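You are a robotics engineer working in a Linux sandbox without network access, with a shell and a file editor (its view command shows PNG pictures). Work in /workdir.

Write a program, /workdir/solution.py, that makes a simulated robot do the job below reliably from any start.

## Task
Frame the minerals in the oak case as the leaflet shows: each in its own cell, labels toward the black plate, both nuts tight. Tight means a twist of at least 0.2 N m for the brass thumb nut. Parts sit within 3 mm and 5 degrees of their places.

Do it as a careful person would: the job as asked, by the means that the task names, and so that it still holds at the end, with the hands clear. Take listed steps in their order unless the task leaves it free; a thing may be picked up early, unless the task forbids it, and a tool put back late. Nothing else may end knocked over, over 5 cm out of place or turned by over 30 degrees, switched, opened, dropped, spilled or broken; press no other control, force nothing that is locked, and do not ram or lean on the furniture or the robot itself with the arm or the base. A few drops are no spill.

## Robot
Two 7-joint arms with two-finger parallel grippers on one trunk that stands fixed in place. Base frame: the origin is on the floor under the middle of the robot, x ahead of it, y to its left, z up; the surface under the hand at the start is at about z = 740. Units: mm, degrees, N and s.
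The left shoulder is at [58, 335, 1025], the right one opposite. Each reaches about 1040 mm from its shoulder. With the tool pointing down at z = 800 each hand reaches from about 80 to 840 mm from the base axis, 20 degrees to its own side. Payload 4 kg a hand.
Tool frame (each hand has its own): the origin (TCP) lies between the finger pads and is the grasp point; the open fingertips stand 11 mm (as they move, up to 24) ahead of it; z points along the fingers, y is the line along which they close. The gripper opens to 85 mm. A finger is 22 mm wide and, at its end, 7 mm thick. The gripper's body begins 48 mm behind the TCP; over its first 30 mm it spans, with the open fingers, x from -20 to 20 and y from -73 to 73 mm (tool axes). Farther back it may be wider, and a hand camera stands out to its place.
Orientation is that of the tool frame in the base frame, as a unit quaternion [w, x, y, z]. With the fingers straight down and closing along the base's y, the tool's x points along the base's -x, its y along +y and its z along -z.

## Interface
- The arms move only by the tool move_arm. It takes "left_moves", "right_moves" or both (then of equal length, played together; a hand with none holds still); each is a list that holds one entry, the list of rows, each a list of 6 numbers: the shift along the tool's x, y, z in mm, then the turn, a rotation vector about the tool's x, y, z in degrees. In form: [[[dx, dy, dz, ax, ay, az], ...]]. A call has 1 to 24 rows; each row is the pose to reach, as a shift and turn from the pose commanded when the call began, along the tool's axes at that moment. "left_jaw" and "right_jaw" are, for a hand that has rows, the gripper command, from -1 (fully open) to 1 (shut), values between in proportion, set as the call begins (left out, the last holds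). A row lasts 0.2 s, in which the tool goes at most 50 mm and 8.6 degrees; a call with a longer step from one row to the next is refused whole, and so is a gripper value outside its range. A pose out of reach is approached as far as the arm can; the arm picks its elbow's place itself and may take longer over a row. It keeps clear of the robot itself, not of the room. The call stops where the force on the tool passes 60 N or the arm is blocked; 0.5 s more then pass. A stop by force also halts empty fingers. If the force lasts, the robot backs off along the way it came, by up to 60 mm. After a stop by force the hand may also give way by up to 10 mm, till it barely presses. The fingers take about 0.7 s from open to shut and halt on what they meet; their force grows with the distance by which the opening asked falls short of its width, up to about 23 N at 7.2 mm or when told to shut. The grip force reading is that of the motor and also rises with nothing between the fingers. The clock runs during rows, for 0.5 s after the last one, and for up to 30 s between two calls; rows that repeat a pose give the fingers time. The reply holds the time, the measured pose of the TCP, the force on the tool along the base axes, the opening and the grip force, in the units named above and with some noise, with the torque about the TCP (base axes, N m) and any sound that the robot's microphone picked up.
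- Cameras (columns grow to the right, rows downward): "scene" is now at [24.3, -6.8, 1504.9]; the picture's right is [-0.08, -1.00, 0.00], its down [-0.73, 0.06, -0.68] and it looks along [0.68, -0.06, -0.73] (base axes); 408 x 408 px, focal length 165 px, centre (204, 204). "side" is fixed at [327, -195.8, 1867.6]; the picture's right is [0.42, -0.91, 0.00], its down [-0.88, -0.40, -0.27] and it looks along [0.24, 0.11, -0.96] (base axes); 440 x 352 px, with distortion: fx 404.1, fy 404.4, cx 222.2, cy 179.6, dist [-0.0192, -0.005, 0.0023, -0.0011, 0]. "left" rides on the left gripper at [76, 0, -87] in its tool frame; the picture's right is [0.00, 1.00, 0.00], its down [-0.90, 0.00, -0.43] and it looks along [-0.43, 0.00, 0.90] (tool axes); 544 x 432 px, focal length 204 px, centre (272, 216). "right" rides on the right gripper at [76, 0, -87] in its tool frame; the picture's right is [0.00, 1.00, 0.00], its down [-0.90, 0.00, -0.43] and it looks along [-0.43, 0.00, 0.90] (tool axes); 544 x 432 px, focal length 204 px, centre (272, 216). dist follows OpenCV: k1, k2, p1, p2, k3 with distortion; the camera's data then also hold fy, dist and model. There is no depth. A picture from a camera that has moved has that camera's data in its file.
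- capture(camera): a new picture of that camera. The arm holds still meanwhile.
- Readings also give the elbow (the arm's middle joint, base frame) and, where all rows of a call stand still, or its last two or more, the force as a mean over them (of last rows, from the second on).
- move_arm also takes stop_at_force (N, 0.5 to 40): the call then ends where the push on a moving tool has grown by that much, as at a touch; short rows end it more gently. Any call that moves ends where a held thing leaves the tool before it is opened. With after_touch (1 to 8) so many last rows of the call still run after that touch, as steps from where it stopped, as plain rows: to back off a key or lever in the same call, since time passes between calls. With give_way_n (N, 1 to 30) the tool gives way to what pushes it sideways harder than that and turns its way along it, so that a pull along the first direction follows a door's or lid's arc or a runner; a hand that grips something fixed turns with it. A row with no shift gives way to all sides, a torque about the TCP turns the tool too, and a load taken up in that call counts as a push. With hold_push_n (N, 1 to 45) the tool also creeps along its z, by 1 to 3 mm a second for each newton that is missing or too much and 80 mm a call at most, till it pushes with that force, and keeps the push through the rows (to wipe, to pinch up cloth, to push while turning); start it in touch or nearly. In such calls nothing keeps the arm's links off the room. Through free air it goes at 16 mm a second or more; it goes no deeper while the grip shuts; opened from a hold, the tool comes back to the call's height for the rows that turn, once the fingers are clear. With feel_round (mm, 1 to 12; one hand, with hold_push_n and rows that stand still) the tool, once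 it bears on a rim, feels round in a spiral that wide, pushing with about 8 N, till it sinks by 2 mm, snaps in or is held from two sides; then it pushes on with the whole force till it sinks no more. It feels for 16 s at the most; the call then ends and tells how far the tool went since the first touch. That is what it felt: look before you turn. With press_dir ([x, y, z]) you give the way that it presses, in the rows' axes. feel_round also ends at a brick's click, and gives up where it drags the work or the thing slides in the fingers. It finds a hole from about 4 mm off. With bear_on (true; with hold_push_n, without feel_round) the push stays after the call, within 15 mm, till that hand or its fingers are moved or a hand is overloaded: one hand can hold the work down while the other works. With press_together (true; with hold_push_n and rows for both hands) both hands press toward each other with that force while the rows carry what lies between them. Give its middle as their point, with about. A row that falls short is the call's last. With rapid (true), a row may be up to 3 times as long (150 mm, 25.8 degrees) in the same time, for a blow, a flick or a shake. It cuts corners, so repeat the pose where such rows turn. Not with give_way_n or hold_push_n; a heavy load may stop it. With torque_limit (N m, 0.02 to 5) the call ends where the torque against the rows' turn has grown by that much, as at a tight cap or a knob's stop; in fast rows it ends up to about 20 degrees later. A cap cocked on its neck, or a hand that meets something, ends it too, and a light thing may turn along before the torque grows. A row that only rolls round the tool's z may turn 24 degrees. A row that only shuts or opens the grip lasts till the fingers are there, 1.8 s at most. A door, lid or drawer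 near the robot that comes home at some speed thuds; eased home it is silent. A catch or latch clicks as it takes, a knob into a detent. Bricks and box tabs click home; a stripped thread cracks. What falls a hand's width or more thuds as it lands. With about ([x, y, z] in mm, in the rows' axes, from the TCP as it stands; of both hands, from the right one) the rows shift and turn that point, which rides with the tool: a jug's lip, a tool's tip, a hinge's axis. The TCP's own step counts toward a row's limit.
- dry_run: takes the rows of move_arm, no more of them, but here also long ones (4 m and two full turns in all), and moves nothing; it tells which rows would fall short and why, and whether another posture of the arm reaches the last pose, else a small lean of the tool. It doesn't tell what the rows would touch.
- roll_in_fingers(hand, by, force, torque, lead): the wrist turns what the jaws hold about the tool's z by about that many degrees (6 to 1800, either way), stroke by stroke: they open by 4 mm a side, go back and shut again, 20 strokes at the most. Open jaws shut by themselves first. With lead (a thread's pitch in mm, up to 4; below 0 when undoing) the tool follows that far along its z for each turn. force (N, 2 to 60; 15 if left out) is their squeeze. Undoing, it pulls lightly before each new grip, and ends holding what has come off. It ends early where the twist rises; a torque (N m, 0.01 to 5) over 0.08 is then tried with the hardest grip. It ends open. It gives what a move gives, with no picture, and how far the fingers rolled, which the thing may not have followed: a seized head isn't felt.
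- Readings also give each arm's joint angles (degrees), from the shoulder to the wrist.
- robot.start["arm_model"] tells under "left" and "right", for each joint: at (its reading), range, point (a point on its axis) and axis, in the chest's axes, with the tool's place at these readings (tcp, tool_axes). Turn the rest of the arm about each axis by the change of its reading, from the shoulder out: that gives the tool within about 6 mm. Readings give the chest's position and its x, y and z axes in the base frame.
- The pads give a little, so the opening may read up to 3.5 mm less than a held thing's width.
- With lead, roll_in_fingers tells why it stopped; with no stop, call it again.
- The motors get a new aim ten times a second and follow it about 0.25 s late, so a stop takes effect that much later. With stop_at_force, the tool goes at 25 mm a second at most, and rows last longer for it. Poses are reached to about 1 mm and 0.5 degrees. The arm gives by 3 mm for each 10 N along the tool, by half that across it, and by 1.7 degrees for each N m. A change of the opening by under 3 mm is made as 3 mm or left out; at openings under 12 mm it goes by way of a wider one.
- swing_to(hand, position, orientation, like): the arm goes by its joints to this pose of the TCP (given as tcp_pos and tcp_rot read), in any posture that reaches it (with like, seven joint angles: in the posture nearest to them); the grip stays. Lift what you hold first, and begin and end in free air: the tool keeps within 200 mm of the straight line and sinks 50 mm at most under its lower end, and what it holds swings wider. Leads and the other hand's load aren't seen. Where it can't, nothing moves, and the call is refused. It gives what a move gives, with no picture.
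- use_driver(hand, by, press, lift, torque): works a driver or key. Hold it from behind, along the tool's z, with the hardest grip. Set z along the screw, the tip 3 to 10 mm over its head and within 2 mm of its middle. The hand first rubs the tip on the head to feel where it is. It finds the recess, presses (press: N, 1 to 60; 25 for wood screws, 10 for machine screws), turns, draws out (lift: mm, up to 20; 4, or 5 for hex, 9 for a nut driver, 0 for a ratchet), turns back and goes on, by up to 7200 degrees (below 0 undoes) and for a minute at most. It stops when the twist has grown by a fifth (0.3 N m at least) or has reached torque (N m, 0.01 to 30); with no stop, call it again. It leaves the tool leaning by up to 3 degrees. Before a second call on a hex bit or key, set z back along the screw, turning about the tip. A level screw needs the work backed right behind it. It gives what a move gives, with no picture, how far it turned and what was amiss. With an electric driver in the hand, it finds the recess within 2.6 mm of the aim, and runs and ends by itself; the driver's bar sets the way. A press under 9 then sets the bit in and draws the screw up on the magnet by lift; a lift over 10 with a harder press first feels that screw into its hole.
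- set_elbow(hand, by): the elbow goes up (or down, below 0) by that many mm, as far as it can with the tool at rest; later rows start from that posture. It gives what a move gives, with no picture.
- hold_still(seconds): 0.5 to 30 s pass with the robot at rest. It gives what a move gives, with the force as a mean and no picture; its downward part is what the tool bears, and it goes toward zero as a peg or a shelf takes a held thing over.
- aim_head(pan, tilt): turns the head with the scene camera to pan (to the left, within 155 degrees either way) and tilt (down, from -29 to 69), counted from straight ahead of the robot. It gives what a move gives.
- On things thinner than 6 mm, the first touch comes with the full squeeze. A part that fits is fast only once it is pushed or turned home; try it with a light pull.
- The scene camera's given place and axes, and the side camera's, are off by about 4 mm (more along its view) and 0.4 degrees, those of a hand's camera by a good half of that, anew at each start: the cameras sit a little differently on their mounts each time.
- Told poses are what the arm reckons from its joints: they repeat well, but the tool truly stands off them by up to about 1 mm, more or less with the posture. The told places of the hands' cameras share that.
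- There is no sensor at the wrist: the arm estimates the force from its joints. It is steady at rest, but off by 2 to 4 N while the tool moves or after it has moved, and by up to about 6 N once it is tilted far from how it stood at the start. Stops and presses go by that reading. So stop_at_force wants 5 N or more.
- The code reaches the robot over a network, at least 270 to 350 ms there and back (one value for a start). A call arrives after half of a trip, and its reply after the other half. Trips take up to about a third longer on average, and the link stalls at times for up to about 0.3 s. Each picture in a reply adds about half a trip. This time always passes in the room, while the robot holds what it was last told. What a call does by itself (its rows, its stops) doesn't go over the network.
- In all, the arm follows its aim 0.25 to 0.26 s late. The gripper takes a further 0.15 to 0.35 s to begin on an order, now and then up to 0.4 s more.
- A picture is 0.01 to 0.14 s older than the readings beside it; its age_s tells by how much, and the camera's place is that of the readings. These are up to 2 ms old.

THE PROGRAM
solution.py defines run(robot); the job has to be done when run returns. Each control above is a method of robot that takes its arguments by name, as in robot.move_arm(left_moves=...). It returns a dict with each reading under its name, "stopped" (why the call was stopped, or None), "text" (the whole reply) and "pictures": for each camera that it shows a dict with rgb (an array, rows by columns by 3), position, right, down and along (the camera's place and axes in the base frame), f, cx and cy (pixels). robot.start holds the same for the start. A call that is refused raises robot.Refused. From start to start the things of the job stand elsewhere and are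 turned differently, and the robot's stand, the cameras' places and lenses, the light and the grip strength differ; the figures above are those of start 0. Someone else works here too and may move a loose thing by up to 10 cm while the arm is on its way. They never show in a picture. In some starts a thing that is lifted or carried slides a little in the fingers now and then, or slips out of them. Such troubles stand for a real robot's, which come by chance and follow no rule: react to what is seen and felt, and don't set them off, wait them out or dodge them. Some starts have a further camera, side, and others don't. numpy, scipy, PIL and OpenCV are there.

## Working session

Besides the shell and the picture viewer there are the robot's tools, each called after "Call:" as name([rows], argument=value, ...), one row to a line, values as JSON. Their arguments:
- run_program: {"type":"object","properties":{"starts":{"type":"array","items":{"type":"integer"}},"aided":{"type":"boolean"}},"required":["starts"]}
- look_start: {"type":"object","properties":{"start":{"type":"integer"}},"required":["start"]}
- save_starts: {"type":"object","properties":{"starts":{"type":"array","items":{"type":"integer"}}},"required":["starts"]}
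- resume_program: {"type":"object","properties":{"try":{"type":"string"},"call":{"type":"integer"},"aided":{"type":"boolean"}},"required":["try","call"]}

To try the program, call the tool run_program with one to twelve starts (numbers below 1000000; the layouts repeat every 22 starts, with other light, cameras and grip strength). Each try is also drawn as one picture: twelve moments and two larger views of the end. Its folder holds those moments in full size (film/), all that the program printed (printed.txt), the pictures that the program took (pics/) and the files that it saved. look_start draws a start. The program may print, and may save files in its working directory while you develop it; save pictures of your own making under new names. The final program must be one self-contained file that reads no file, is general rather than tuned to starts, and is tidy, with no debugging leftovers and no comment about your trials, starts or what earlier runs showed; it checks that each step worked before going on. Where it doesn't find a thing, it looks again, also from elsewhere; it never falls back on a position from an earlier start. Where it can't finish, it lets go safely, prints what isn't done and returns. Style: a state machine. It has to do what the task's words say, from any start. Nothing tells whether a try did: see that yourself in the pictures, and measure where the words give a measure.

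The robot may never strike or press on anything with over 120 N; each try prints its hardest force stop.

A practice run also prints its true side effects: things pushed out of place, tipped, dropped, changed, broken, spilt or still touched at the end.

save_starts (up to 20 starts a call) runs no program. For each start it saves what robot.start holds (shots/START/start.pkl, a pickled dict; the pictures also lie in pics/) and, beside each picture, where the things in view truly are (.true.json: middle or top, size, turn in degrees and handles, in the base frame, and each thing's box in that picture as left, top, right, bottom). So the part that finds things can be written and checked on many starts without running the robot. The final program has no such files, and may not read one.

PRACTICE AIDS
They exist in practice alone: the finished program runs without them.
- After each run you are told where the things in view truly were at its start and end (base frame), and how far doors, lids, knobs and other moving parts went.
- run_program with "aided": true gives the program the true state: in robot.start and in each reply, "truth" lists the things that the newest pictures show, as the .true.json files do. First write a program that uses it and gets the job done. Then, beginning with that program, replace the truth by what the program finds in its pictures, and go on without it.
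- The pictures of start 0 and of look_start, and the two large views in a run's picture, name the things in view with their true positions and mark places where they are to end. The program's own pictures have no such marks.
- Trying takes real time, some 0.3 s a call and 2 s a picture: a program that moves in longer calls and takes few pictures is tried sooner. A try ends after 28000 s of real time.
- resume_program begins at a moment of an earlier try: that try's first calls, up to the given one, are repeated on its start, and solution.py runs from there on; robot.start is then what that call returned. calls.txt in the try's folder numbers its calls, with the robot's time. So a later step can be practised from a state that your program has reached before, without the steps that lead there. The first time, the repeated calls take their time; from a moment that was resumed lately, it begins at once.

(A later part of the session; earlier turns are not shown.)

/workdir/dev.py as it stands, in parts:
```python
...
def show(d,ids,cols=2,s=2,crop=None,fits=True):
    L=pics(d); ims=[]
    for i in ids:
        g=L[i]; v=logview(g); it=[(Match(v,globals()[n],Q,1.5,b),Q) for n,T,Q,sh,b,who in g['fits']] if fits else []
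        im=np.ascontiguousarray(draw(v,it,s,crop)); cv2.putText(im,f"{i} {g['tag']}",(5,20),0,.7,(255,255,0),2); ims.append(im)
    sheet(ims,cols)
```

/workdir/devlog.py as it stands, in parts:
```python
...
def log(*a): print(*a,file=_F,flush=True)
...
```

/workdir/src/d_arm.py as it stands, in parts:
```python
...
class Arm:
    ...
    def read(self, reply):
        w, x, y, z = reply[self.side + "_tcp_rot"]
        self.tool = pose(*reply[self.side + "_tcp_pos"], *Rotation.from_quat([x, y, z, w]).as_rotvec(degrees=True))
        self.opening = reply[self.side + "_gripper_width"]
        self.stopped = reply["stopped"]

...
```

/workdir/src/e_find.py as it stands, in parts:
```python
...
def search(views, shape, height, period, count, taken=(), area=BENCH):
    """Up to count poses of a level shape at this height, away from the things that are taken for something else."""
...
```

```bash
cd /workdir && cat src/d_arm.py src/e_find.py src/f_plan.py
```

```text
# ----------------------------------------------------------------------------
# The arms
# ----------------------------------------------------------------------------

DOWN = pose(rx=180)          # fingers down, the camera on the far side
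FULLY_OPEN = 85.0


class Chain:
    """An arm's joints, after the model that the robot tells."""

    def __init__(self, model, chest):
        self.at, self.limits = np.array(model["at"]), np.array(model["range"])
        self.points = apply(chest, model["point"])
        self.axes = np.array(model["axis"]) @ chest[:3, :3].T
        self.axes /= norm(self.axes, axis=1, keepdims=True)
        self.tool = chest @ frame(model["tool_axes"], model["tcp"])
        self.shoulder, elbow, wrist = self.points[1::2]
        self.wrist = apply(inv(self.tool), wrist)
        self.length = norm(elbow - self.shoulder) + norm(wrist - elbow)

    def slack(self, tool):
        """How much farther the arm could stretch than this pose needs."""
        return self.length - norm(apply(tool, self.wrist) - self.shoulder)

    def within_reach(self, tool, slack=15.0):
        """The pose, drawn in toward the shoulder if it is too far out."""
        inward = (self.shoulder - apply(tool, self.wrist)) * (1, 1, 0)
        return pose(*inward / norm(inward) * 1.1 * max(0.0, slack - self.slack(tool))) @ tool

    def forward(self, joints):
        T, points, axes = np.eye(4), [], []
        for point, axis, turn in zip(self.points, self.axes, joints - self.at):
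            points.append(apply(T, point))
            axes.append(T[:3, :3] @ axis)
            T = T @ about(point, axis * turn)
        return T @ self.tool, np.array(points), np.array(axes)

    def posture(self, tool, near=None):
        """The joint angles that reach a pose with the elbow on top, or None."""
        ahead = apply(tool, self.wrist) - self.shoulder
        bearing = self.axes[0, 2] * np.degrees(np.arctan2(ahead[1], ahead[0]))
        joints = np.array([bearing, 45, 0, 70, 0, 60, 0] if near is None else near)
        free = [0, 1, 3, 4, 5, 6]
        for _ in range(40):
            T, points, axes = self.forward(joints)
            miss = np.r_[tool[:3, 3] - T[:3, 3], 5 * six(tool @ inv(T))[3:]]
            if norm(miss) < 0.5:
                room = np.minimum(joints - self.limits[:, 0], self.limits[:, 1] - joints)
                return joints if room.min() > 4 and room[6] > 15 else None
            slopes = np.c_[np.radians(np.cross(axes, T[:3, 3] - points)), 5 * axes][free].T
            step = np.linalg.solve(slopes.T @ slopes + 0.02 * np.eye(6), slopes.T @ miss)
            joints[free] += step * min(1, 20 / np.abs(step).max())
            joints[3] = max(joints[3], 3)
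        return None

    def can_go(self, start, end):
        """Whether the joints can follow the straight way between two poses."""
        joints, way = None, six(inv(start) @ end)
        for share in np.linspace(0, 1, 9):
            joints = self.posture(start @ pose(*share * way), joints)
            if joints is None or abs(joints[5]) < 15:
                return False
        return True


class Arm:
    """One arm with its gripper and camera."""

    def __init__(self, robot, side):
        self.robot, self.side, self.sign = robot, side, 1 if side == "left" else -1
        start = robot.start
        self.chain = Chain(start["arm_model"][side], frame(start["chest axes"], start["chest position"]))
        self.read(start)
        self.told_mount = inv(self.tool) @ camera_pose(start["pictures"][side])
        self.mount = self.told_mount
        self.board = None        # the board's height as this arm finds it, once it is calibrated

    def read(self, reply):
        w, x, y, z = reply[self.side + "_tcp_rot"]
        self.tool = pose(*reply[self.side + "_tcp_pos"], *Rotation.from_quat([x, y, z, w]).as_rotvec(degrees=True))
        self.opening = reply[self.side + "_gripper_width"]
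        self.stopped = reply["stopped"]

    def play(self, rows, opening=None, **options):
        if opening is not None:
            options[self.side + "_jaw"] = float(np.clip(1 - 2 * opening / FULLY_OPEN, -1, 1))
        options[self.side + "_moves"] = [np.asarray(rows, float).tolist()]
        self.read(self.robot.move_arm(**options))

    def move(self, target, step=30.0, rest=0, **options):
        """Goes straight to a pose in rows of at most step mm, and rests there for some rows."""
        way = six(inv(self.tool) @ target)
        count = max(norm(way[:3]) / step, norm(way[3:]) / min(8.0, step / 3), 1)
        count = min(int(np.ceil(count)), 24 - rest)
        self.play([way * min(1, (i + 1) / count) for i in range(count + rest)], **options)

    def settle(self, target, marks, tolerance):
        """Comes down on a pose anew, with a shake against the joints' friction, till the marks stand over their places."""
        up = target[:3, :3].T @ Z
        lift, shake = np.r_[3 * up, 0, 0, 0], np.r_[0, 0, 0, 1.2 * up]
        for attempt in range(6):
            way = six(inv(self.tool) @ target) * (0.6 if attempt else 1.0)
            self.play([way + lift + shake] * 2 + [way + lift] * 2 + [way] * 4)
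            if norm((apply(self.tool, marks) - apply(target, marks))[:, :2], axis=1).max() < tolerance:
                return

    def jaws(self, opening):
        self.play(np.zeros((5, 6)), opening)

    def swing(self, target):
        """Goes to a pose through free air by the joints, and ends with the elbow on top."""
        x, y, z, w = Rotation.from_matrix(target[:3, :3]).as_quat()
        joints = self.chain.posture(target)
        like = {} if joints is None else {"like": joints.tolist()}
        self.read(self.robot.swing_to(hand=self.side, position=target[:3, 3].tolist(), orientation=[w, x, y, z], **like))

    def roll(self, by, torque):
        self.read(self.robot.roll_in_fingers(hand=self.side, by=by, force=15, torque=torque, lead=1.0))

    def look(self):
        picture = self.robot.capture(camera=self.side)["pictures"][self.side]
        self.tool = camera_pose(picture) @ inv(self.told_mount)
        return View(picture, self.tool, self.mount, self.opening)


def camera_pose(picture):
    return frame([picture["right"], picture["down"], picture["along"]], picture["position"])


# ----------------------------------------------------------------------------
# Searching the bench
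# ----------------------------------------------------------------------------

BENCH = ((300.0, -800.0), (1000.0, 700.0))
CELL = 2.0


def edge_map(views, z, tint, area):
    """The edges at height z seen from above: per cell a direction, of length up to 1, toward the brighter side."""
    (x0, y0), (x1, y1) = area
    grid = np.stack(np.meshgrid(np.arange(x0, x1, CELL), np.arange(y0, y1, CELL), z), -1)[:, :, 0]
    total, weights = 0, 0
    for view in views:
        level = (view.colours(view.project(grid)) @ np.float32(tint))
        slope = np.dstack([cv2.Sobel(level, -1, 1, 0), cv2.Sobel(level, -1, 0, 1)]) / 8
        coarse = grid[::4, ::4]
        seen = view.sees(coarse.reshape(-1, 3)).reshape(coarse.shape[:2])
        weight = seen * (300 / norm(coarse - view.camera[:3, 3], axis=2)) ** 3
        weight = cv2.resize(weight.astype(np.float32), level.shape[::-1])[..., None]
        total = total + weight * slope / np.hypot(norm(slope, axis=2, keepdims=True), 3)
        weights = weights + weight
    return total / (weights + 0.05)


def guesses(views, shape, board, period, count, area=BENCH):
    """The level poses at which the shape's upper edges suit the views best."""
    rows = shape.rows[(shape.rows[:, 5] > 0) & shape.rows[:, 9:12].any(1)]
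    points, tint = rows[:, :3], rows[0, 9:12]
    bright = -rows[:, 6:9] * np.sign(rows[:, 9:12] @ tint)[:, None] / len(rows)
    edges = edge_map(views, board + points[0, 2], tint, area)
    radius = norm(points[:, :2], axis=1).max()
    half = int(radius / CELL) + 2
    yaws = np.linspace(0, period, int(np.radians(period) * radius / 3) + 1, endpoint=False)
    best, best_yaw = np.zeros((2, *edges.shape[:2]), np.float32)
    for yaw in yaws:
        kernel = np.zeros((2 * half + 1, 2 * half + 1, 2), np.float32)
        cells = np.rint(apply(pose(rz=yaw), points) / CELL).astype(int) + half
        np.add.at(kernel, (cells[:, 1], cells[:, 0]), apply(pose(rz=yaw), bright)[:, :2])
        score = sum(cv2.filter2D(edges[..., k], -1, kernel[..., k], borderType=cv2.BORDER_CONSTANT) for k in (0, 1))
        best_yaw[score > best] = yaw
        best = np.maximum(best, score)
    poses = []
    for _ in range(count):
        row, column = np.unravel_index(best.argmax(), best.shape)
        poses.append((best[row, column], pose(*(area[0] + CELL * np.array([column, row])), board, rz=best_yaw[row, column])))
        cv2.circle(best, (int(column), int(row)), int(max(radius / 3, 20) / CELL), 0, -1)
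    return poses


def agreement(views, shape, T):
    matches = [Match(view, shape, T, 1.5) for view in views]
    return sum((np.abs(m.misses(T)) < 0.7).sum() for m in matches) / max(1, sum(m.expected for m in matches))


def covers(T, shape, other):
    """Whether the other pose lies within the ground plan of a shape at T."""
    point, boxes = apply(inv(T), other[:3, 3])[:2], np.asarray(shape.boxes)[..., :2]
    return ((point > boxes.min((0, 1)) - 8) & (point < boxes.max((0, 1)) + 8)).all()


def search(views, shape, height, period, count, taken=(), area=BENCH):
    """Up to count poses of a level shape at this height, away from the things that are taken for something else."""
    ranked = []
    for score, T in guesses(views, shape, height, period, count + 16, area):
        T, share = fit(views, shape, T, (3, 3, 0, 0, 0, 3 * (period > 1)), (3, 1.5))
        if share > 0.6 and not (shape.beyond and agreement(views, shape.beyond, T) > 0.3):
            ranked.append((share + score / 2, T))
    found = []
    for _, T in sorted(ranked, key=lambda entry: -entry[0]):
        if not any(covers(*thing, T) for thing in [*taken, *((U, shape) for U in found)]):
            found.append(T)
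    return found[:count]


def samples(view, T, points, blockers=()):
    """The colours at those points of the frame T that the view shows."""
    points = apply(T, points)
    pixels = np.rint(view.project(points[view.sees(points, blockers)])).astype(int)
    return view.rgb[pixels[:, 1], pixels[:, 0]]


def plate_faces_away(views, case):
    """Whether the wall on the case's -x side is bare where the black plate should be."""
    ratios = []
    for view in views:
        sight = apply(inv(case), view.camera[:3, 3]) + OUTER[0] * X
        middle, sides = (samples(view, case, [(-OUTER[0], y, z) for y in ys for z in (16, 22, 28)])
                         for ys in (range(-35, 36, 5), [*range(-120, -55, 5), *range(60, 121, 5)]))
        if -sight[0] > 0.12 * norm(sight) and min(len(middle), len(sides)) > 20:
            ratios.append(np.median(middle.sum(1)) / np.median(sides.sum(1)))
    return bool(ratios) and min(ratios) > 0.92


def stone_colour(views, tile):
    """A stone's brightness, redness and blueness against the grey of its tile."""
    stone = [(STONE_X + x, y, z) for x in (-6, 0, 6) for y in (-6, 0, 6) for z in (12, 18, 24)]
    slab = [(x, y, TILE_HEIGHT) for x in range(-7, 24, 6) for y in range(-22, 23, 11) if x == 23 or abs(y) == 22]
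    ratios = []
    for view in views:
        colours, greys = samples(view, tile, stone), samples(view, tile, slab, [(tile, TILE.boxes[:1])])
        if len(colours) > 20 and len(greys) > 4:
            usable = colours[colours.max(1) < 250]
            ratios.append(np.log((np.median(usable if len(usable) > 4 else colours, 0) + 8) / (np.median(greys, 0) + 8)))
    red, green, blue = np.median(ratios, 0) if ratios else np.full(3, 9.0)
    return np.array([(red + green + blue) / 3, red - green, blue - green])


def name_stones(views, tiles, names):
    """Tells which of the tiles bears which of the named stones."""
    colours = np.array([stone_colour(views, tile) for tile in tiles]).reshape(-1, 1, 3)
    unlike = norm((colours - [STONES[name] for name in names]) * (0.4, 1, 1), axis=2)
    return {names[j]: tiles[i] for i, j in zip(*linear_sum_assignment(unlike ** 2)) if unlike[i, j] < 0.6}


# ----------------------------------------------------------------------------
# Choosing a hand and a grip
# ----------------------------------------------------------------------------

CARRY_HEIGHT = STUD_TOP + 12          # of a carried part's underside above the board
LEAST_SLACK = 7.0

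# hand: the tool's pose in the part's frame. tilt: how far a standing part is tipped as the fingers shut on it.
Grip = namedtuple("Grip", "cost hand tilt")
# width: between the pads. opening: on the way to the part. turns: those that leave the part the same.
# guides: the heights above its place at which it meets something narrow. marks: the points that meet it,
# and aim: how near their places they must be. play: how far it may shift and turn in the fingers.
Kind = namedtuple("Kind", "shape width opening turns guides marks aim play grips")
Plan = namedtuple("Plan", "cost arm grip start place")


def grip(x, y, depth, turn, pitch, width, tilt=0.0, cost=0.0):
    """Fingertips at x, y and no lower than depth, leaning away from the camera by pitch."""
    depth += 11 * np.sin(np.radians(abs(pitch)))
    hand = pose(x, y, depth, rz=turn) @ pose(ry=-pitch) @ DOWN @ pose(z=-fingertip(width))
    return Grip(cost + abs(pitch) / 10 + abs(tilt) / 2, hand, about(8 * Z, tilt * Y))


def divider_grips(offsets, pitches):
    return [grip(0, y, 8, 90, pitch, 4, tilt, cost=abs(y) / 20)
            for y, pitch, tilt in itertools.product(offsets, pitches, (0, 4, -4, 7, -7))]


LONG = Kind(LONG_DIVIDER, 4.0, 18.0, (0, 180), (RIM - FLOOR,),
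            [(0, -LONG_HALF, 0), (0, LONG_HALF, 0)], 0.5, (0.7, 0.5, 0.5, 5, 0.3, 0.5),
            divider_grips((0, -12, 12), range(15, 46, 5)))
SHORT = Kind(SHORT_DIVIDER, 4.0, 18.0, (0, 180), (RIM - FLOOR,),
             [(0, -SHORT_HALF, 0), (0, SHORT_HALF, 0)], 0.4, (0.7, 0.1, 0, 5, 0.3, 0.5),
             divider_grips((-26, -18), range(25, 51, 5)))
SPECIMEN = Kind(TILE, 23.0, 38.0, (0,), (RIM - FLOOR, DIVIDER_HEIGHT),
                [(-TILE_HALF, -TILE_HALF, 0), (TILE_HALF, TILE_HALF, 0)], 0.6, (1.5, 1.5, 0.5, 2, 4, 5),
                [grip(STONE_X, 0, TILE_HEIGHT + 4, turn, pitch, 22, cost=turn / 90)
                 for turn in (0, 180) for pitch in range(-30, 41, 5)])
GLAZED = Kind(FRONT, 14.0, 30.0, (0, 180), (STUD_TOP - RIM,),
              [(0, -STUD_Y, 0), (0, STUD_Y, 0)], 0.55, (1, 1, 1, 3, 2, 0.5),
              [grip(x, 0, 5, 90, pitch, 14) for x in (-67, 67) for pitch in range(20, 41, 5)])
THUMB_NUT = Kind(NUT, 26.0, 44.0, range(0, 360, 45), (STUD_TOP - RIM - FRONT_HEIGHT,),
                 [(0, 0, 0)], 0.3, (1, 1, 0, 0, 0, 0),
                 [grip(0, 0, 4.5, 0, pitch, 26) for pitch in range(0, 41, 10)])


@functools.cache
def hand_points(opening):
    """Points all over the gripper, its camera and the wrist, in the tool frame."""
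    boxes = [*gripper_boxes(opening), ((38, -25, -120), (95, 25, -78)), ((-45, -45, -220), (45, 45, -140))]
    points = []
    for low, high in boxes:
        grid = np.stack(np.meshgrid(*(np.linspace(a, b, int((b - a) / 6) + 2) for a, b in zip(low, high))), -1)
        points.append(grid[((grid == low) | (grid == high)).any(-1)])
    return np.concatenate(points)


def is_clear(points, board, obstacles, margin=1.5):
    """Whether these points stay above the board and out of the obstacles."""
    points = points[points[:, 2] < board + CARRY_HEIGHT]
    if (points[:, 2] < board + margin).any():
        return False
    for T, boxes in obstacles:
        local, boxes = apply(inv(T), points)[:, None], np.asarray(boxes)
        if ((local > boxes[:, 0] - margin) & (local < boxes[:, 1] + margin)).all(2).any():
            return False
    return True


def best_plan(arms, kind, grips, start, place, board, obstacles):
    """The easiest way to take a part from the start to the place, or None."""
    starts, places = ([T @ pose(rz=turn) for turn in kind.turns] for T in (start, place))
    options = []
    for arm, choice in itertools.product(arms, grips):
        slack = arm.chain.slack
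        for start in starts:
            pick = start @ choice.tilt @ choice.hand
            room = min(slack(pick), slack(raised(pick, 40)))
            if room < LEAST_SLACK or slack(pick) < slack(start @ choice.hand) - 1e-6:
                continue
            for place in places:
                put, high = place @ choice.hand, at_height(place, board + CARRY_HEIGHT) @ choice.hand
                least = min(room, slack(put), slack(high))
                turning = abs(wrap(yaw_of(put) - yaw_of(pick))) / 400 + abs(yaw_of(put)) / 2000
                if least > LEAST_SLACK:
                    cost = choice.cost + max(0.0, 40 - least) / 12 - least / 1000 + turning
                    options.append(Plan(cost, arm, choice, start, place))
    for plan in sorted(options, key=lambda option: option.cost):
        pick, put = plan.start @ plan.grip.tilt @ plan.grip.hand, plan.place @ plan.grip.hand
        if (is_clear(apply(pick, hand_points(kind.opening)), board, obstacles)
                and is_clear(apply(put, hand_points(kind.width + 5)), board, obstacles)
                and all(plan.arm.chain.posture(tool) is not None for tool in (pick, put))):
            return plan
    return None


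def free_spots(area, board, obstacles):
    """Points of the area (a convex outline) with room for a specimen or a nut."""
    room = np.array([(x, y, 5) for x in range(-40, 41, 4) for y in range(-40, 41, 4)])
    solids = [(T, [(np.min(boxes, (0, 1)), np.max(boxes, (0, 1)))]) for T, boxes in obstacles]
    (x0, y0), (x1, y1) = area.min(0), area.max(0)
    return [(x, y) for x in np.arange(x0, x1, 15.0) for y in np.arange(y0, y1, 15.0)
            if cv2.pointPolygonTest(area, (float(x), float(y)), False) >= 0
            and is_clear(room + (x, y, board), board, solids)]
```

```bash
cd /workdir && cat devlog.py dev.py build.py; ls runs/030_start0 runs/030_start3; wc runs/030_start*/log.txt
```

```text
# ---- development logging ----
import pickle, time, traceback, sys, base64
np.set_printoptions(suppress=True, precision=2, linewidth=220)
PICS=[]; _F=open('log.txt','w'); _T0=time.time()
def log(*a): print(*a,file=_F,flush=True)
class Spy:
    def __init__(s, robot, n=0): s.r=robot; s.start=robot.start; s.Refused=robot.Refused; s.n=n; s.last=robot.start
    def __getattr__(s, name):
        f=getattr(s.r,name)
        def g(**kw):
            try: rep=f(**kw)
            except s.Refused as e: log('  REFUSED',name,e,{k:v for k,v in kw.items() if 'moves' not in k}); raise
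            s.n+=1; s.last=rep
            if name!='capture':
                side=kw.get('hand') or ('left' if 'left_moves' in kw else 'right'); fr=sys._getframe(1); who=[]
                while fr and len(who)<3:
                    if fr.f_code.co_name not in('play','move','shift','run','state','traced'): who.append(fr.f_code.co_name)
                    if fr.f_code.co_name=='traced': break
                    fr=fr.f_back
                w,x,y,z=rep[side+'_tcp_rot']; rot=(Rotation.from_quat([x,y,z,w])*Rotation.from_matrix(DOWN[:3,:3])).as_rotvec(degrees=True)
                extra=[l[:110] for l in rep['text'].split('\n') if l.startswith(('sound','fingers rolled')) or l.split(':')[0] not in rep]
                log(f'  #{s.n}','<'.join(who),side[0],rep['time'],np.array(rep[side+'_tcp_pos']),rot.round(1),'F',np.array(rep[side+'_ft_force']),'w',rep[side+'_gripper_width'],rep[side+'_finger_force'],np.array(rep[side+'_joint angles']).round().astype(int),(rep['stopped'] or '').replace('the force on the tool changed by as much as was asked','TOUCH').split('; the commanded')[0][:110],extra or '')
            return rep
        return g
_look=Arm.look
def look(a):
    v=_look(a); v.id=len(PICS)
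    PICS.append(dict(tag=JOB.tag,side=a.side,rgb=v.rgb.astype(np.uint8),tool=v.tool,mount=a.mount,w=a.opening,n=a.robot.n,fits=[],truth=a.robot.last.get('truth'),f=v.f))
    return v
Arm.look=look
NAMES={id(globals()[n]):n for n in('CASE','TILE','FRONT','NUT','LONG_DIVIDER','SHORT_DIVIDER')}
_fit=fit
def fit(views,shape,T,spread,reaches=(5,3,1.5),blockers=(),centre=(0,0,0)):
    Q,sh=_fit(views,shape,T,spread,reaches,blockers,centre); who=sys._getframe(1).f_code.co_name
    if who not in('search','<listcomp>','best_fit','search_case'): note(who,views,shape,T,Q,sh,blockers)
    return Q,sh
_best=best_fit
def best_fit(views,shape,T,spread,nudges,blockers=()):
    Q,sh=_best(views,shape,T,spread,nudges,blockers); note('best',views,shape,T,Q,sh,blockers); return Q,sh
def true(g,Q):
    T=[t for t in g['truth'] or [] if JOB.part.name.split()[-1][:4] in t['name'] and JOB.part.name[:4] in t['name']]
    if not T: return ''
    t=min(T,key=lambda t:norm(t['centre']-Q[:3,3])); return f" TRUE tilt {t.get('tilt')} foot {t['foot_top_z'][0]-755:.0f} yaw {wrap(t['yaw']+90-yaw_of(Q),90):.0f}"
def note(who,views,shape,T,Q,sh,blockers):
    v=views[-1]; PICS[v.id]['fits'].append((NAMES[id(shape)],T,Q,sh,list(blockers),who)); more=''
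    if JOB.held is not None and shape is JOB.part.kind.shape: more=f'inhand {six(JOB.plan.grip.hand@inv(v.tool)@Q)} seat {six(inv(JOB.case@JOB.seat)@Q)}'+true(PICS[v.id],Q)
    else: more=f'at {six(Q)[[0,1,2,5]]}'
    log(f'    pic{v.id} {who} {NAMES[id(shape)]} share {sh:.2f} n {Match(v,shape,Q,1.5,blockers).expected} d {six(inv(T)@Q)} {more}')
_cal=calibrate
def calibrate(views,told,shape,T):
    r=_cal(views,told,shape,T); log('    cal',six(r[0]),six(inv(told)@r[1]),round(r[2],2)); return r
def trace(name):
    f=getattr(Job,name)
    def traced(self):
        self.tag=f'{name} {self.part.name if self.part else ""}'; log(f'{self.tag} [{time.time()-_T0:.0f}s]')
        if name=='choose': keep(self)
        r=f(self)
        if name=='choose' and r==self.approach:
            H=self.plan.grip.hand; log(f'  PLAN {self.part.name} {self.arm.side} aside {self.aside} cost {self.plan.cost:.1f} tip {apply(H,(0,0,fingertip(self.part.kind.width)))} pitch {np.degrees(np.arcsin(H[2,0])):.0f} tilt {six(self.plan.grip.tilt)[4]:.0f} yaw pick {yaw_of(self.pick()):.0f} put {yaw_of(self.plan.place@H):.0f} slack {self.arm.chain.slack(self.pick()):.0f} {self.arm.chain.slack(self.plan.place@H):.0f}')
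        if name=='find_parts': log('  case',six(self.case)[[0,1,2,5]],*[f'\n    {p.name} {None if p.pose is None else six(p.pose)[[0,1,5]]}' for p in self.parts if not p.done])
        return r
    traced.__name__=name; setattr(Job,name,traced)
for _n in STATES: trace(_n)
def keep(j):
    st=dict(n=j.robot.n,board=j.board,case=j.case,feet=j.feet,area=j.area,mounts=[(a.told_mount,a.mount,a.chain.__dict__,a.board) for a in j.arms],parts=[(p.pose,p.done) for p in j.parts])
    KEPT[j.robot.n]=st
KEPT={}
def run(robot):
    global JOB
    st=pickle.loads(base64.b64decode(STATE)) if STATE else None
    robot=Spy(robot,st['n'] if st else 0)
    if st:
        now=robot.hold_still(seconds=.5) if 0 else robot.r.hold_still(seconds=.5); robot.n+=1
        robot.start={**st['start'],**{k:v for k,v in now.items() if k not in('pictures','chest axes','chest position')}}
    JOB=Job(robot); JOB.tag=''
    if st:
        for a,(t,m,c,b) in zip(JOB.arms,st['mounts']): a.told_mount,a.mount,a.board=t,m,b; a.chain.__dict__.update(c)
        JOB.board,JOB.case,JOB.feet,JOB.area=st['board'],st['case'],st['feet'],st['area']
        for p,(P,d) in zip(JOB.parts,st['parts']): p.pose,p.done=P,d
        first=JOB.survey
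        def once(): del JOB.survey; return JOB.choose
        JOB.survey=once
    if STOP:
        choose=JOB.choose
        JOB.choose=lambda: JOB.withdraw if sum(p.done for p in JOB.parts)>=STOP else choose()
    try: JOB.run()
    except Exception: log(traceback.format_exc()); print(traceback.format_exc()[-1500:])
    finally:
        for p in PICS: p['rgb']=cv2.imencode('.png',p['rgb'])[1]
        pickle.dump(PICS,open('log.pkl','wb'))
        s0={k:v for k,v in robot.start.items() if k in('arm_model','chest axes','chest position')}
        s0['pictures']={k:{q:w for q,w in v.items() if q!='rgb'} for k,v in robot.start['pictures'].items()}
        pickle.dump((s0,KEPT),open('kept.pkl','wb'))
        print(f'calls {robot.n}, pictures {len(PICS)}, {time.time()-_T0:.0f} s real, tries',[p.tries for p in JOB.parts],'surveys',JOB.surveys)
import pickle,glob,json,os
from PIL import Image
for _f in ('a_base.py','b_edges.py','c_parts.py','d_arm.py','e_find.py'):
    if os.path.exists('src/'+_f): exec(compile(open('src/'+_f).read(),_f,'exec'))
campose=camera_pose
a=np.radians(25.48)
NOM=np.eye(4); NOM[:3,:3]=np.c_[[0,1,0],[-np.cos(a),0,-np.sin(a)],[-np.sin(a),0,np.cos(a)]]
NOMS={'left':pose(75.2,.7,-88.1)@NOM,'right':pose(75.0,.4,-87.0)@NOM}
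def mkview(p,side,w=85.1,fix=np.zeros(6)):
    v=View(p,campose(p)@inv(NOMS[side]),NOMS[side]@pose(*fix),w); v.side=side; return v
def logview(g,mount=None):
    v=View(dict(rgb=g['rgb'],f=204.3,cx=272,cy=216),g['tool'],g['mount'] if mount is None else mount,g['w']); v.side=g['side']; return v
def loadpic(f):
    p=json.load(open(f[:-4]+'.json')); p['rgb']=np.array(Image.open(f).convert('RGB')); return p
def draw(view,items,s=3,crop=None):
    im=cv2.resize(view.rgb,None,fx=s,fy=s,interpolation=cv2.INTER_CUBIC).clip(0,255).astype(np.uint8)
    for m,T in items:
        if not len(m.points): continue
        r=m.misses(T); uv=view.project(apply(T,m.points))
        for q,e in zip(uv,r):
            cv2.circle(im,tuple(np.round(((q+.5)*s-.5)*8).astype(int)),8,(0,255,0) if abs(e)<.7 else (255,0,0),-1,cv2.LINE_AA,3)
    if crop: im=im[crop[1]*s:crop[3]*s,crop[0]*s:crop[2]*s]
    return im
def sheet(ims,cols,out='v/a.png'):
    h=max(i.shape[0] for i in ims); w=max(i.shape[1] for i in ims)
    W=np.zeros((h*((len(ims)+cols-1)//cols),w*cols,3),np.uint8)
    for k,i in enumerate(ims): W[h*(k//cols):h*(k//cols)+i.shape[0],w*(k%cols):w*(k%cols)+i.shape[1]]=i
    cv2.imwrite(out,W[...,::-1])
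def ld(f): return pickle.load(open(f,'rb'))
np.set_printoptions(suppress=True,precision=2,linewidth=200)
def pics(d):
    L=ld(d+'/log.pkl')
    for g in L: g['rgb']=cv2.imdecode(g['rgb'],1)
    return L
def show(d,ids,cols=2,s=2,crop=None,fits=True):
    L=pics(d); ims=[]
    for i in ids:
        g=L[i]; v=logview(g); it=[(Match(v,globals()[n],Q,1.5,b),Q) for n,T,Q,sh,b,who in g['fits']] if fits else []
        im=np.ascontiguousarray(draw(v,it,s,crop)); cv2.putText(im,f"{i} {g['tag']}",(5,20),0,.7,(255,255,0),2); ims.append(im)
    sheet(ims,cols)
"""build.py [final] [stop=N] [from=RUNDIR:CALL]"""
import sys,glob,re,pickle,base64
opt=dict(a.split('=') if '=' in a else (a,1) for a in sys.argv[1:])
s=''.join(open(f).read() for f in sorted(glob.glob('src/*.py')))
if 'final' not in opt:
    states='survey calibrate find_parts choose approach grasp carry recover align insert start_nut tighten set_aside release verify withdraw'.split()
    states+=[x for x in re.findall(r'return self\.(\w+)$',s,re.M) if x not in states and f'def {x}(self):' in s and x!='report']
    st=None
    if 'from' in opt:
        d,n=opt['from'].split(':'); s0,K=pickle.load(open(d+'/kept.pkl','rb')); st=base64.b64encode(pickle.dumps({**K[int(n)],'start':s0}))
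    s+=f'\nSTATES={sorted(set(states))}\nSTOP={opt.get("stop",0)}\nSTATE={st!r}\n'+open('devlog.py').read()
compile(s,'s','exec'); open('solution.py','w').write(s); print(len(s.split('\n')),'lines')
runs/030_start0:
calls.txt
film
film.png
kept.pkl
log.pkl
log.txt
pics
printed.txt
solution.py

runs/030_start3:
calls.txt
film
film.png
kept.pkl
log.pkl
log.txt
pics
printed.txt
solution.py
   492  11423  59282 runs/030_start0/log.txt
   436  10798  56142 runs/030_start3/log.txt
   928  22221 115424 total
```

```bash
cd /workdir && cat > lg.py <<'EOF'
"""lg.py RUN [from-regex] [n] : compact log"""
import sys,re
L=open(f'runs/{sys.argv[1]}/log.txt').read().split('\n')
a=0
if len(sys.argv)>2:
    pat=sys.argv[2]; k=1
    if '@' in pat: pat,k=pat.split('@'); k=int(k)
    a=[i for i,l in enumerate(L) if re.search(pat,l)][k-1]
n=int(sys.argv[3]) if len(sys.argv)>3 else 60
only=sys.argv[4] if len(sys.argv)>4 else None
for l in L[a:a+n]:
    if only and not re.search(only,l): continue
    l=re.sub(r'\[\s*(-?\d+\s+){6}-?\d+\]','',l)
    l=re.sub(r'(\d\.\d)\d',r'\1',l) if 'share' not in l else re.sub(r'(?<!share )(?<![\d.])(-?\d+\.\d)\d',r'\1',l)
    l=re.sub(r'\s+',' ',l).replace('[ ','[').replace(' ]',']').replace('. ',' ').replace('.]',']').replace('-0 ','0 ').replace('-0]','0]')
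    print(l[:230])
EOF
python lg.py 030_start3 'PLAN amethyst' 75
```

```text
 PLAN amethyst left aside False cost -0.1 tip [4 0 12.0] pitch 0 tilt 0 yaw pick 7 put 4 slack 233 130
approach amethyst [360s]
 #225 swing<approach l 473.0 [556.7 351.1 910.9] [-0.1 -0.2 7.6] F [0.2 -1.8 1.1] w 12.9 0.0 
 #226 jaws<approach l 475.5 [556.8 350.8 909.8] [0 -0.2 7.6] F [1.6 -2.9 1.4] w 38.1 0.1 
 pic86 best TILE share 0.73 n 123 d [0.0 -0.4 0 0 0 -0.0] at [552.8 349.6 748.8 7.3]
 #228 approach l 477.9 [556.5 350.9 825.5] [0.1 0.2 7.1] F [-0.1 -1 1.7] w 38.1 0.2 
 pic87 approach TILE share 0.95 n 63 d [-0.4 -0.1 0 0 0 -0.3] at [552.4 349.4 748.8 7.0]
grasp amethyst [365s]
 #230 grasp l 481.1 [556.2 350.3 784.6] [0.5 0.1 7.1] F [-0.1 -3 3.7] w 38.1 0.1 
 #231 jaws<grasp l 483.5 [556.2 350.4 785] [0.5 0.1 7.1] F [-0.2 -3.3 4.2] w 19.9 44.3 
carry amethyst [368s]
 #232 carry l 485.3 [556.8 350.3 809.7] [0.5 0 7.1] F [0.2 -1.7 1.3] w 19.9 43.8 
 #233 carry l 486.9 [556.3 351.1 867.8] [0.5 0.1 7.1] F [0.9 -2.5 -0.4] w 19.9 43.8 
 #234 bring_over<carry l 490.7 [585.1 43.4 875.8] [0 -0.3 4.4] F [-0.3 -0.7 -0.4] w 19.9 43.9 
align amethyst [373s]
 pic88 see_part TILE share 0.79 n 34 d [-0.2 0.3 -0.0 -0.2 1.8 0.2] inhand [-0.0 0.3 0.0 -0.2 1.8 0.2] seat [0.4 -0.7 85 -0.5 1.5 0.4] TRUE tilt 0 foot 85 yaw 0
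 pic88 refit_case CASE share 0.97 n 358 d [0.1 -0.1 0 0 0 0] at [556.2 -51.7 748.8 4.0]
 #236 align l 493.1 [583.7 44.1 836.5] [0.7 -1.6 3.7] F [0.6 -0.9 0.7] w 19.9 43.4 
 pic89 see_part TILE share 0.97 n 37 d [3.1 0.2 -0.4 -0.5 0.6 0.1] inhand [3.0 0.5 -0.4 -0.7 2.4 0.4] seat [3.2 0.7 45 -0.4 0.8 0.0] TRUE tilt 2 foot 45 yaw 1
 pic89 refit_case CASE share 0.99 n 202 d [0.0 -0.2 -0.1 0 0 0.0] at [556.3 -51.9 748.7 4.1]
 #238 settle<align l 496.1 [579.9 42.3 833.2] [1 -2.8 3.8] F [-1.2 0.3 2.2] w 19.9 43.6 
insert amethyst [378s]
 #239 wiggle<work_in<<genexpr> l 501.8 [580.3 42.3 828] [1 -2.8 3.8] F [-0.3 -1.6 2.4] w 19.9 43.7 
 pic90 see_part TILE share 1.00 n 37 d [1.0 0.3 0.3 0.6 -3.9 0.0] inhand [4.1 0.9 -0.1 -0.1 -1.5 0.4] seat [1.3 0.0 36.8 0.5 -4.2 0.1] TRUE tilt 3 foot 35 yaw 1
 #241 work_in<<genexpr><insert l 503.5 [579.9 42.3 824.6] [1 -2.8 3.8] F [-0.7 -2.9 1.4] w 19.9 44.1 
 pic91 see_part TILE share 0.94 n 16 d [1.0 0.7 0.3 0.5 -3.9 -1.4] inhand [5.2 1.6 0.2 0.4 -5.4 -0.9] seat [2.2 0.7 34.4 1.1 -8.2 -1.3] TRUE tilt 3 foot 32 yaw 2
 #243 wiggle<work_in<<genexpr> l 509.6 [580.2 42.7 822] [1 -2.6 3.8] F [1.8 -2.3 0.5] w 19.9 43.6 
 pic92 see_part TILE share 0.88 n 16 d [0.6 0.5 0.2 0.3 -2.1 -1.0] inhand [5.8 2.1 0.4 0.8 -7.6 -2.0] seat [2.9 1.7 32.4 1.5 -10.3 -2.3] TRUE tilt 3 foot 30 yaw 3
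 #245 work_in<<genexpr><insert l 511.5 [580.3 42.4 819.7] [1 -2.8 3.8] F [0 -0.6 1.4] w 19.9 43.7 
 pic93 see_part TILE share 0.82 n 16 d [0.9 0.9 0.2 0.4 -3.4 -1.0] inhand [6.8 3.1 0.8 1.3 -11.0 -3.0] seat [4.0 2.4 29.7 2.0 -13.7 -3.4] TRUE tilt 3 foot 27 yaw 5
 #247 insert l 514.1 [580.5 42.6 845.3] [1 -2.8 3.8] F [2.1 -1.2 -0.9] w 19.9 43.6 
 #248 bring_over<insert l 515.8 [585.3 40.6 875] [-1.7 11.3 7.1] F [-0.1 -3.4 0.5] w 19.9 43.4 
align amethyst [392s]
 pic94 see_part TILE share 0.69 n 36 d [-5.1 -2.1 0.0 -0.7 10.6 1.1] inhand [1.6 1.2 -0.1 0.7 -0.3 -1.9] seat [-4.9 -3.6 85.0 -0.9 11.0 1.0] TRUE tilt 11 foot 80 yaw 3
 pic94 refit_case CASE share 0.98 n 412 d [0.2 -0.1 0.1 0 0 -0.0] at [556.5 -52.1 748.9 4.0]
 #250 align l 518.2 [583 42.9 836.9] [-0.3 0 6] F [-0.4 -0.7 1.1] w 19.9 43.5 
 pic95 see_part TILE share 0.87 n 39 d [4.3 -0.5 -0.2 -0.3 -3.6 0.3] inhand [6.0 0.6 -0.3 0.3 -3.9 -1.5] seat [3.9 -0.1 45.3 -0.1 -3.8 0.2] TRUE tilt 1 foot 46 yaw 3
 pic95 refit_case CASE share 0.98 n 223 d [-0.3 0.1 0.1 0 0 -0.0] at [556.2 -52 748.9 4.0]
 #252 settle<align l 521.1 [581.3 43.2 833.3] [-0.2 3.9 6] F [1.9 0.1 2.1] w 19.9 44.1 
 #253 settle<align l 523.5 [581.3 43.3 833.2] [-0.8 4 5.4] F [3.1 -1.7 1.7] w 19.9 43.5 
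 #254 settle<align l 526.0 [581.6 42.3 833.2] [-0.5 3.8 5.8] F [1.8 -0.4 2.2] w 19.9 43.6 
 #255 settle<align l 528.4 [581 42.6 834] [-0.5 3.8 5.6] F [0.5 -2.9 3.1] w 19.9 43.6 
insert amethyst [401s]
 #256 wiggle<work_in<<genexpr> l 534.0 [581 43.1 827.5] [-0.3 3.8 5.6] F [-0.2 -2.1 0.7] w 19.9 43.6 
 pic96 see_part TILE share 0.97 n 39 d [-0.1 0.8 -0.0 -0.0 1.2 0.2] inhand [5.9 1.5 -0.4 0.3 -2.7 -1.3] seat [-0.2 0.8 35.9 -0.2 1.1 0.1] TRUE tilt 4 foot 35 yaw 3
 #258 lower_to<<genexpr><insert l 536.4 [580.6 41.9 815.8] [0 2.8 5] F [-0.3 -2.6 1] w 19.9 43.7 
 pic97 see_part TILE share 0.00 n 17 d [0 0 0 0 0 0] inhand [5.9 1.5 -0.4 0.3 -2.7 -1.3] seat [-0.0 -0.3 24.0 0.1 0.0 -0.3] TRUE tilt 3 foot 24 yaw 2
 #260 wiggle<work_in<<genexpr> l 542.5 [580.7 41.6 811.9] [-0.3 2.6 5] F [-0.3 0.2 4.3] w 19.9 43.4 
 pic98 see_part TILE share 0.00 n 16 d [0 0 0 0 0 0] inhand [5.9 1.5 -0.4 0.3 -2.7 -1.3] seat [-0.0 -0.7 20.2 -0.2 0.0 -0.3] TRUE tilt 3 foot 20 yaw 3
 #262 work_in<<genexpr><insert l 544.2 [580.8 41.2 811.9] [-0.6 2.8 5] F [0.1 1.8 7.8] w 19.9 43.0 
 pic99 see_part TILE share 0.00 n 16 d [0 0 0 0 0 0] inhand [5.9 1.5 -0.4 0.3 -2.7 -1.3] seat [0.1 -1.3 20.1 -0.3 0.0 -0.3] TRUE tilt 3 foot 20 yaw 2
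 #264 wiggle<work_in<<genexpr> l 550.4 [581.9 41.6 811] [0 2.5 5.2] F [1 -0.6 11.3] w 19.9 44.1 
 pic100 see_part TILE share 0.00 n 15 d [0 0 0 0 0 0] inhand [5.9 1.5 -0.4 0.3 -2.7 -1.3] seat [1.3 -0.4 19.5 0.1 -0.1 -0.1] TRUE tilt 3 foot 19 yaw 3
 #266 lower_to<insert l 553.0 [583.3 42.6 802.7] [0 3 5.3] F [0.5 0.2 1.5] w 19.9 43.5 stopped in row 6 (left hand): TOUCH 
 pic101 see_part TILE share 0.00 n 9 d [0 0 0 0 0 0] inhand [5.9 1.5 -0.4 0.3 -2.7 -1.3] seat [2.7 0.5 11.7 0.1 0.3 -0.0] TRUE tilt 18 foot 6 yaw 3
 #268 lower_to<insert l 555.1 [583.8 42.6 801.7] [0 3 5.3] F [0.2 -2.5 2.9] w 19.9 44.0 stopped in row 4 (left hand): TOUCH 
 pic102 see_part TILE share 0.00 n 7 d [0 0 0 0 0 0] inhand [5.9 1.5 -0.4 0.3 -2.7 -1.3] seat [3.5 0.8 10.3 0.1 0.3 -0.0] TRUE tilt 18 foot 5 yaw 3
 #270 lower_to<insert l 557.2 [583.7 42.6 802] [0 2.5 5.3] F [1.3 -1.4 0.3] w 19.9 44.2 stopped in row 4 (left hand): TOUCH 
 pic103 see_part TILE share 0.00 n 7 d [0 0 0 0 0 0] inhand [5.9 1.5 -0.4 0.3 -2.7 -1.3] seat [3.4 0.7 10.4 0.1 -0.1 -0.0] TRUE tilt 18 foot 5 yaw 3
 #272 lower_to<insert l 559.2 [583.3 42.5 802] [0.1 2.6 5.3] F [1.8 -0.7 1.7] w 19.9 43.9 stopped in row 3 (left hand): TOUCH 
 pic104 see_part TILE share 0.00 n 9 d [0 0 0 0 0 0] inhand [5.9 1.5 -0.4 0.3 -2.7 -1.3] seat [2.9 0.5 10.6 0.2 -0.0 -0.1] TRUE tilt 18 foot 5 yaw 3
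 #274 insert l 562.1 [583.2 42.5 839.8] [-0.5 2.6 5.3] F [-0.5 -1.3 -0.6] w 19.9 43.8 
 #275 bring_over<insert l 563.7 [580.7 42.1 876.7] [-0.5 2.6 5.3] F [0.6 0 0.6] w 19.9 43.9 
align amethyst [438s]
 pic105 see_part TILE share 0.49 n 38 d [-1.3 -1 -0.4 -0.7 6.0 1.3] inhand [4.6 0.5 -0.9 -0.4 3.3 -0.0] seat [-1.3 -1.1 84.6 -1.0 6.0 1.2] TRUE tilt 18 foot 80 yaw 2
 pic105 refit_case CASE share 0.99 n 385 d [0 0.0 0.1 0 0 0.0] at [556.2 -51.9 749.0 4.1]
 #277 align l 566.0 [577.8 42.4 836.8] [1 -3.6 4.2] F [-0.6 -0.4 1.1] w 19.9 44.1 
 pic106 see_part TILE share 0.69 n 41 d [2.4 0.1 -0.2 -0.2 1.9 -0.1] inhand [7.1 0.7 -1.3 -0.6 5.2 -0.1] seat [2.5 0.1 44.4 0.0 1.7 0] TRUE tilt 12 foot 42 yaw 2
 pic106 refit_case CASE share 1.00 n 199 d [0.0 -0.0 -0.2 0 0 0.0] at [556.2 -52.0 748.6 4.1]
 #279 settle<align l 569.0 [573.8 41.5 833.5] [0.8 -5.2 4.5] F [0.6 -2.2 2.6] w 19.9 44.0 
insert amethyst [443s]
 #280 wiggle<work_in<<genexpr> l 574.6 [573.8 41.7 828.4] [0.8 -5.2 4.5] F [0.7 -1.4 1.4] w 19.9 44.0 
 pic107 see_part TILE share 0.98 n 42 d [1.0 0.7 0.2 0.5 -1.2 -0.0] inhand [8.1 1.4 -1.2 -0.0 3.9 -0.2] seat [0.8 0.6 36.7 0.2 -1.1 0.1] TRUE tilt 10 foot 34 yaw 2
 #282 lower_to<<genexpr><insert l 577.0 [573.8 42.2 816.4] [0.3 -4.2 4.5] F [0 -1.5 0.4] w 19.9 43.8 
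 pic108 see_part TILE share 0.65 n 16 d [2.7 2.2 1.8 1.4 -10.7 -1.8] inhand [11.0 3.7 0.3 1.2 -6.7 -2.0] seat [2.7 2.5 26.8 1.3 -10.8 -1.7] TRUE tilt 11 foot 22 yaw 4
```

```bash
cd /workdir && python -c "
from dev import *
show('runs/030_start3',[87,88,89,90,91,97],cols=3,s=3,crop=(162,100,382,330))"
```

```text
(no output)
```

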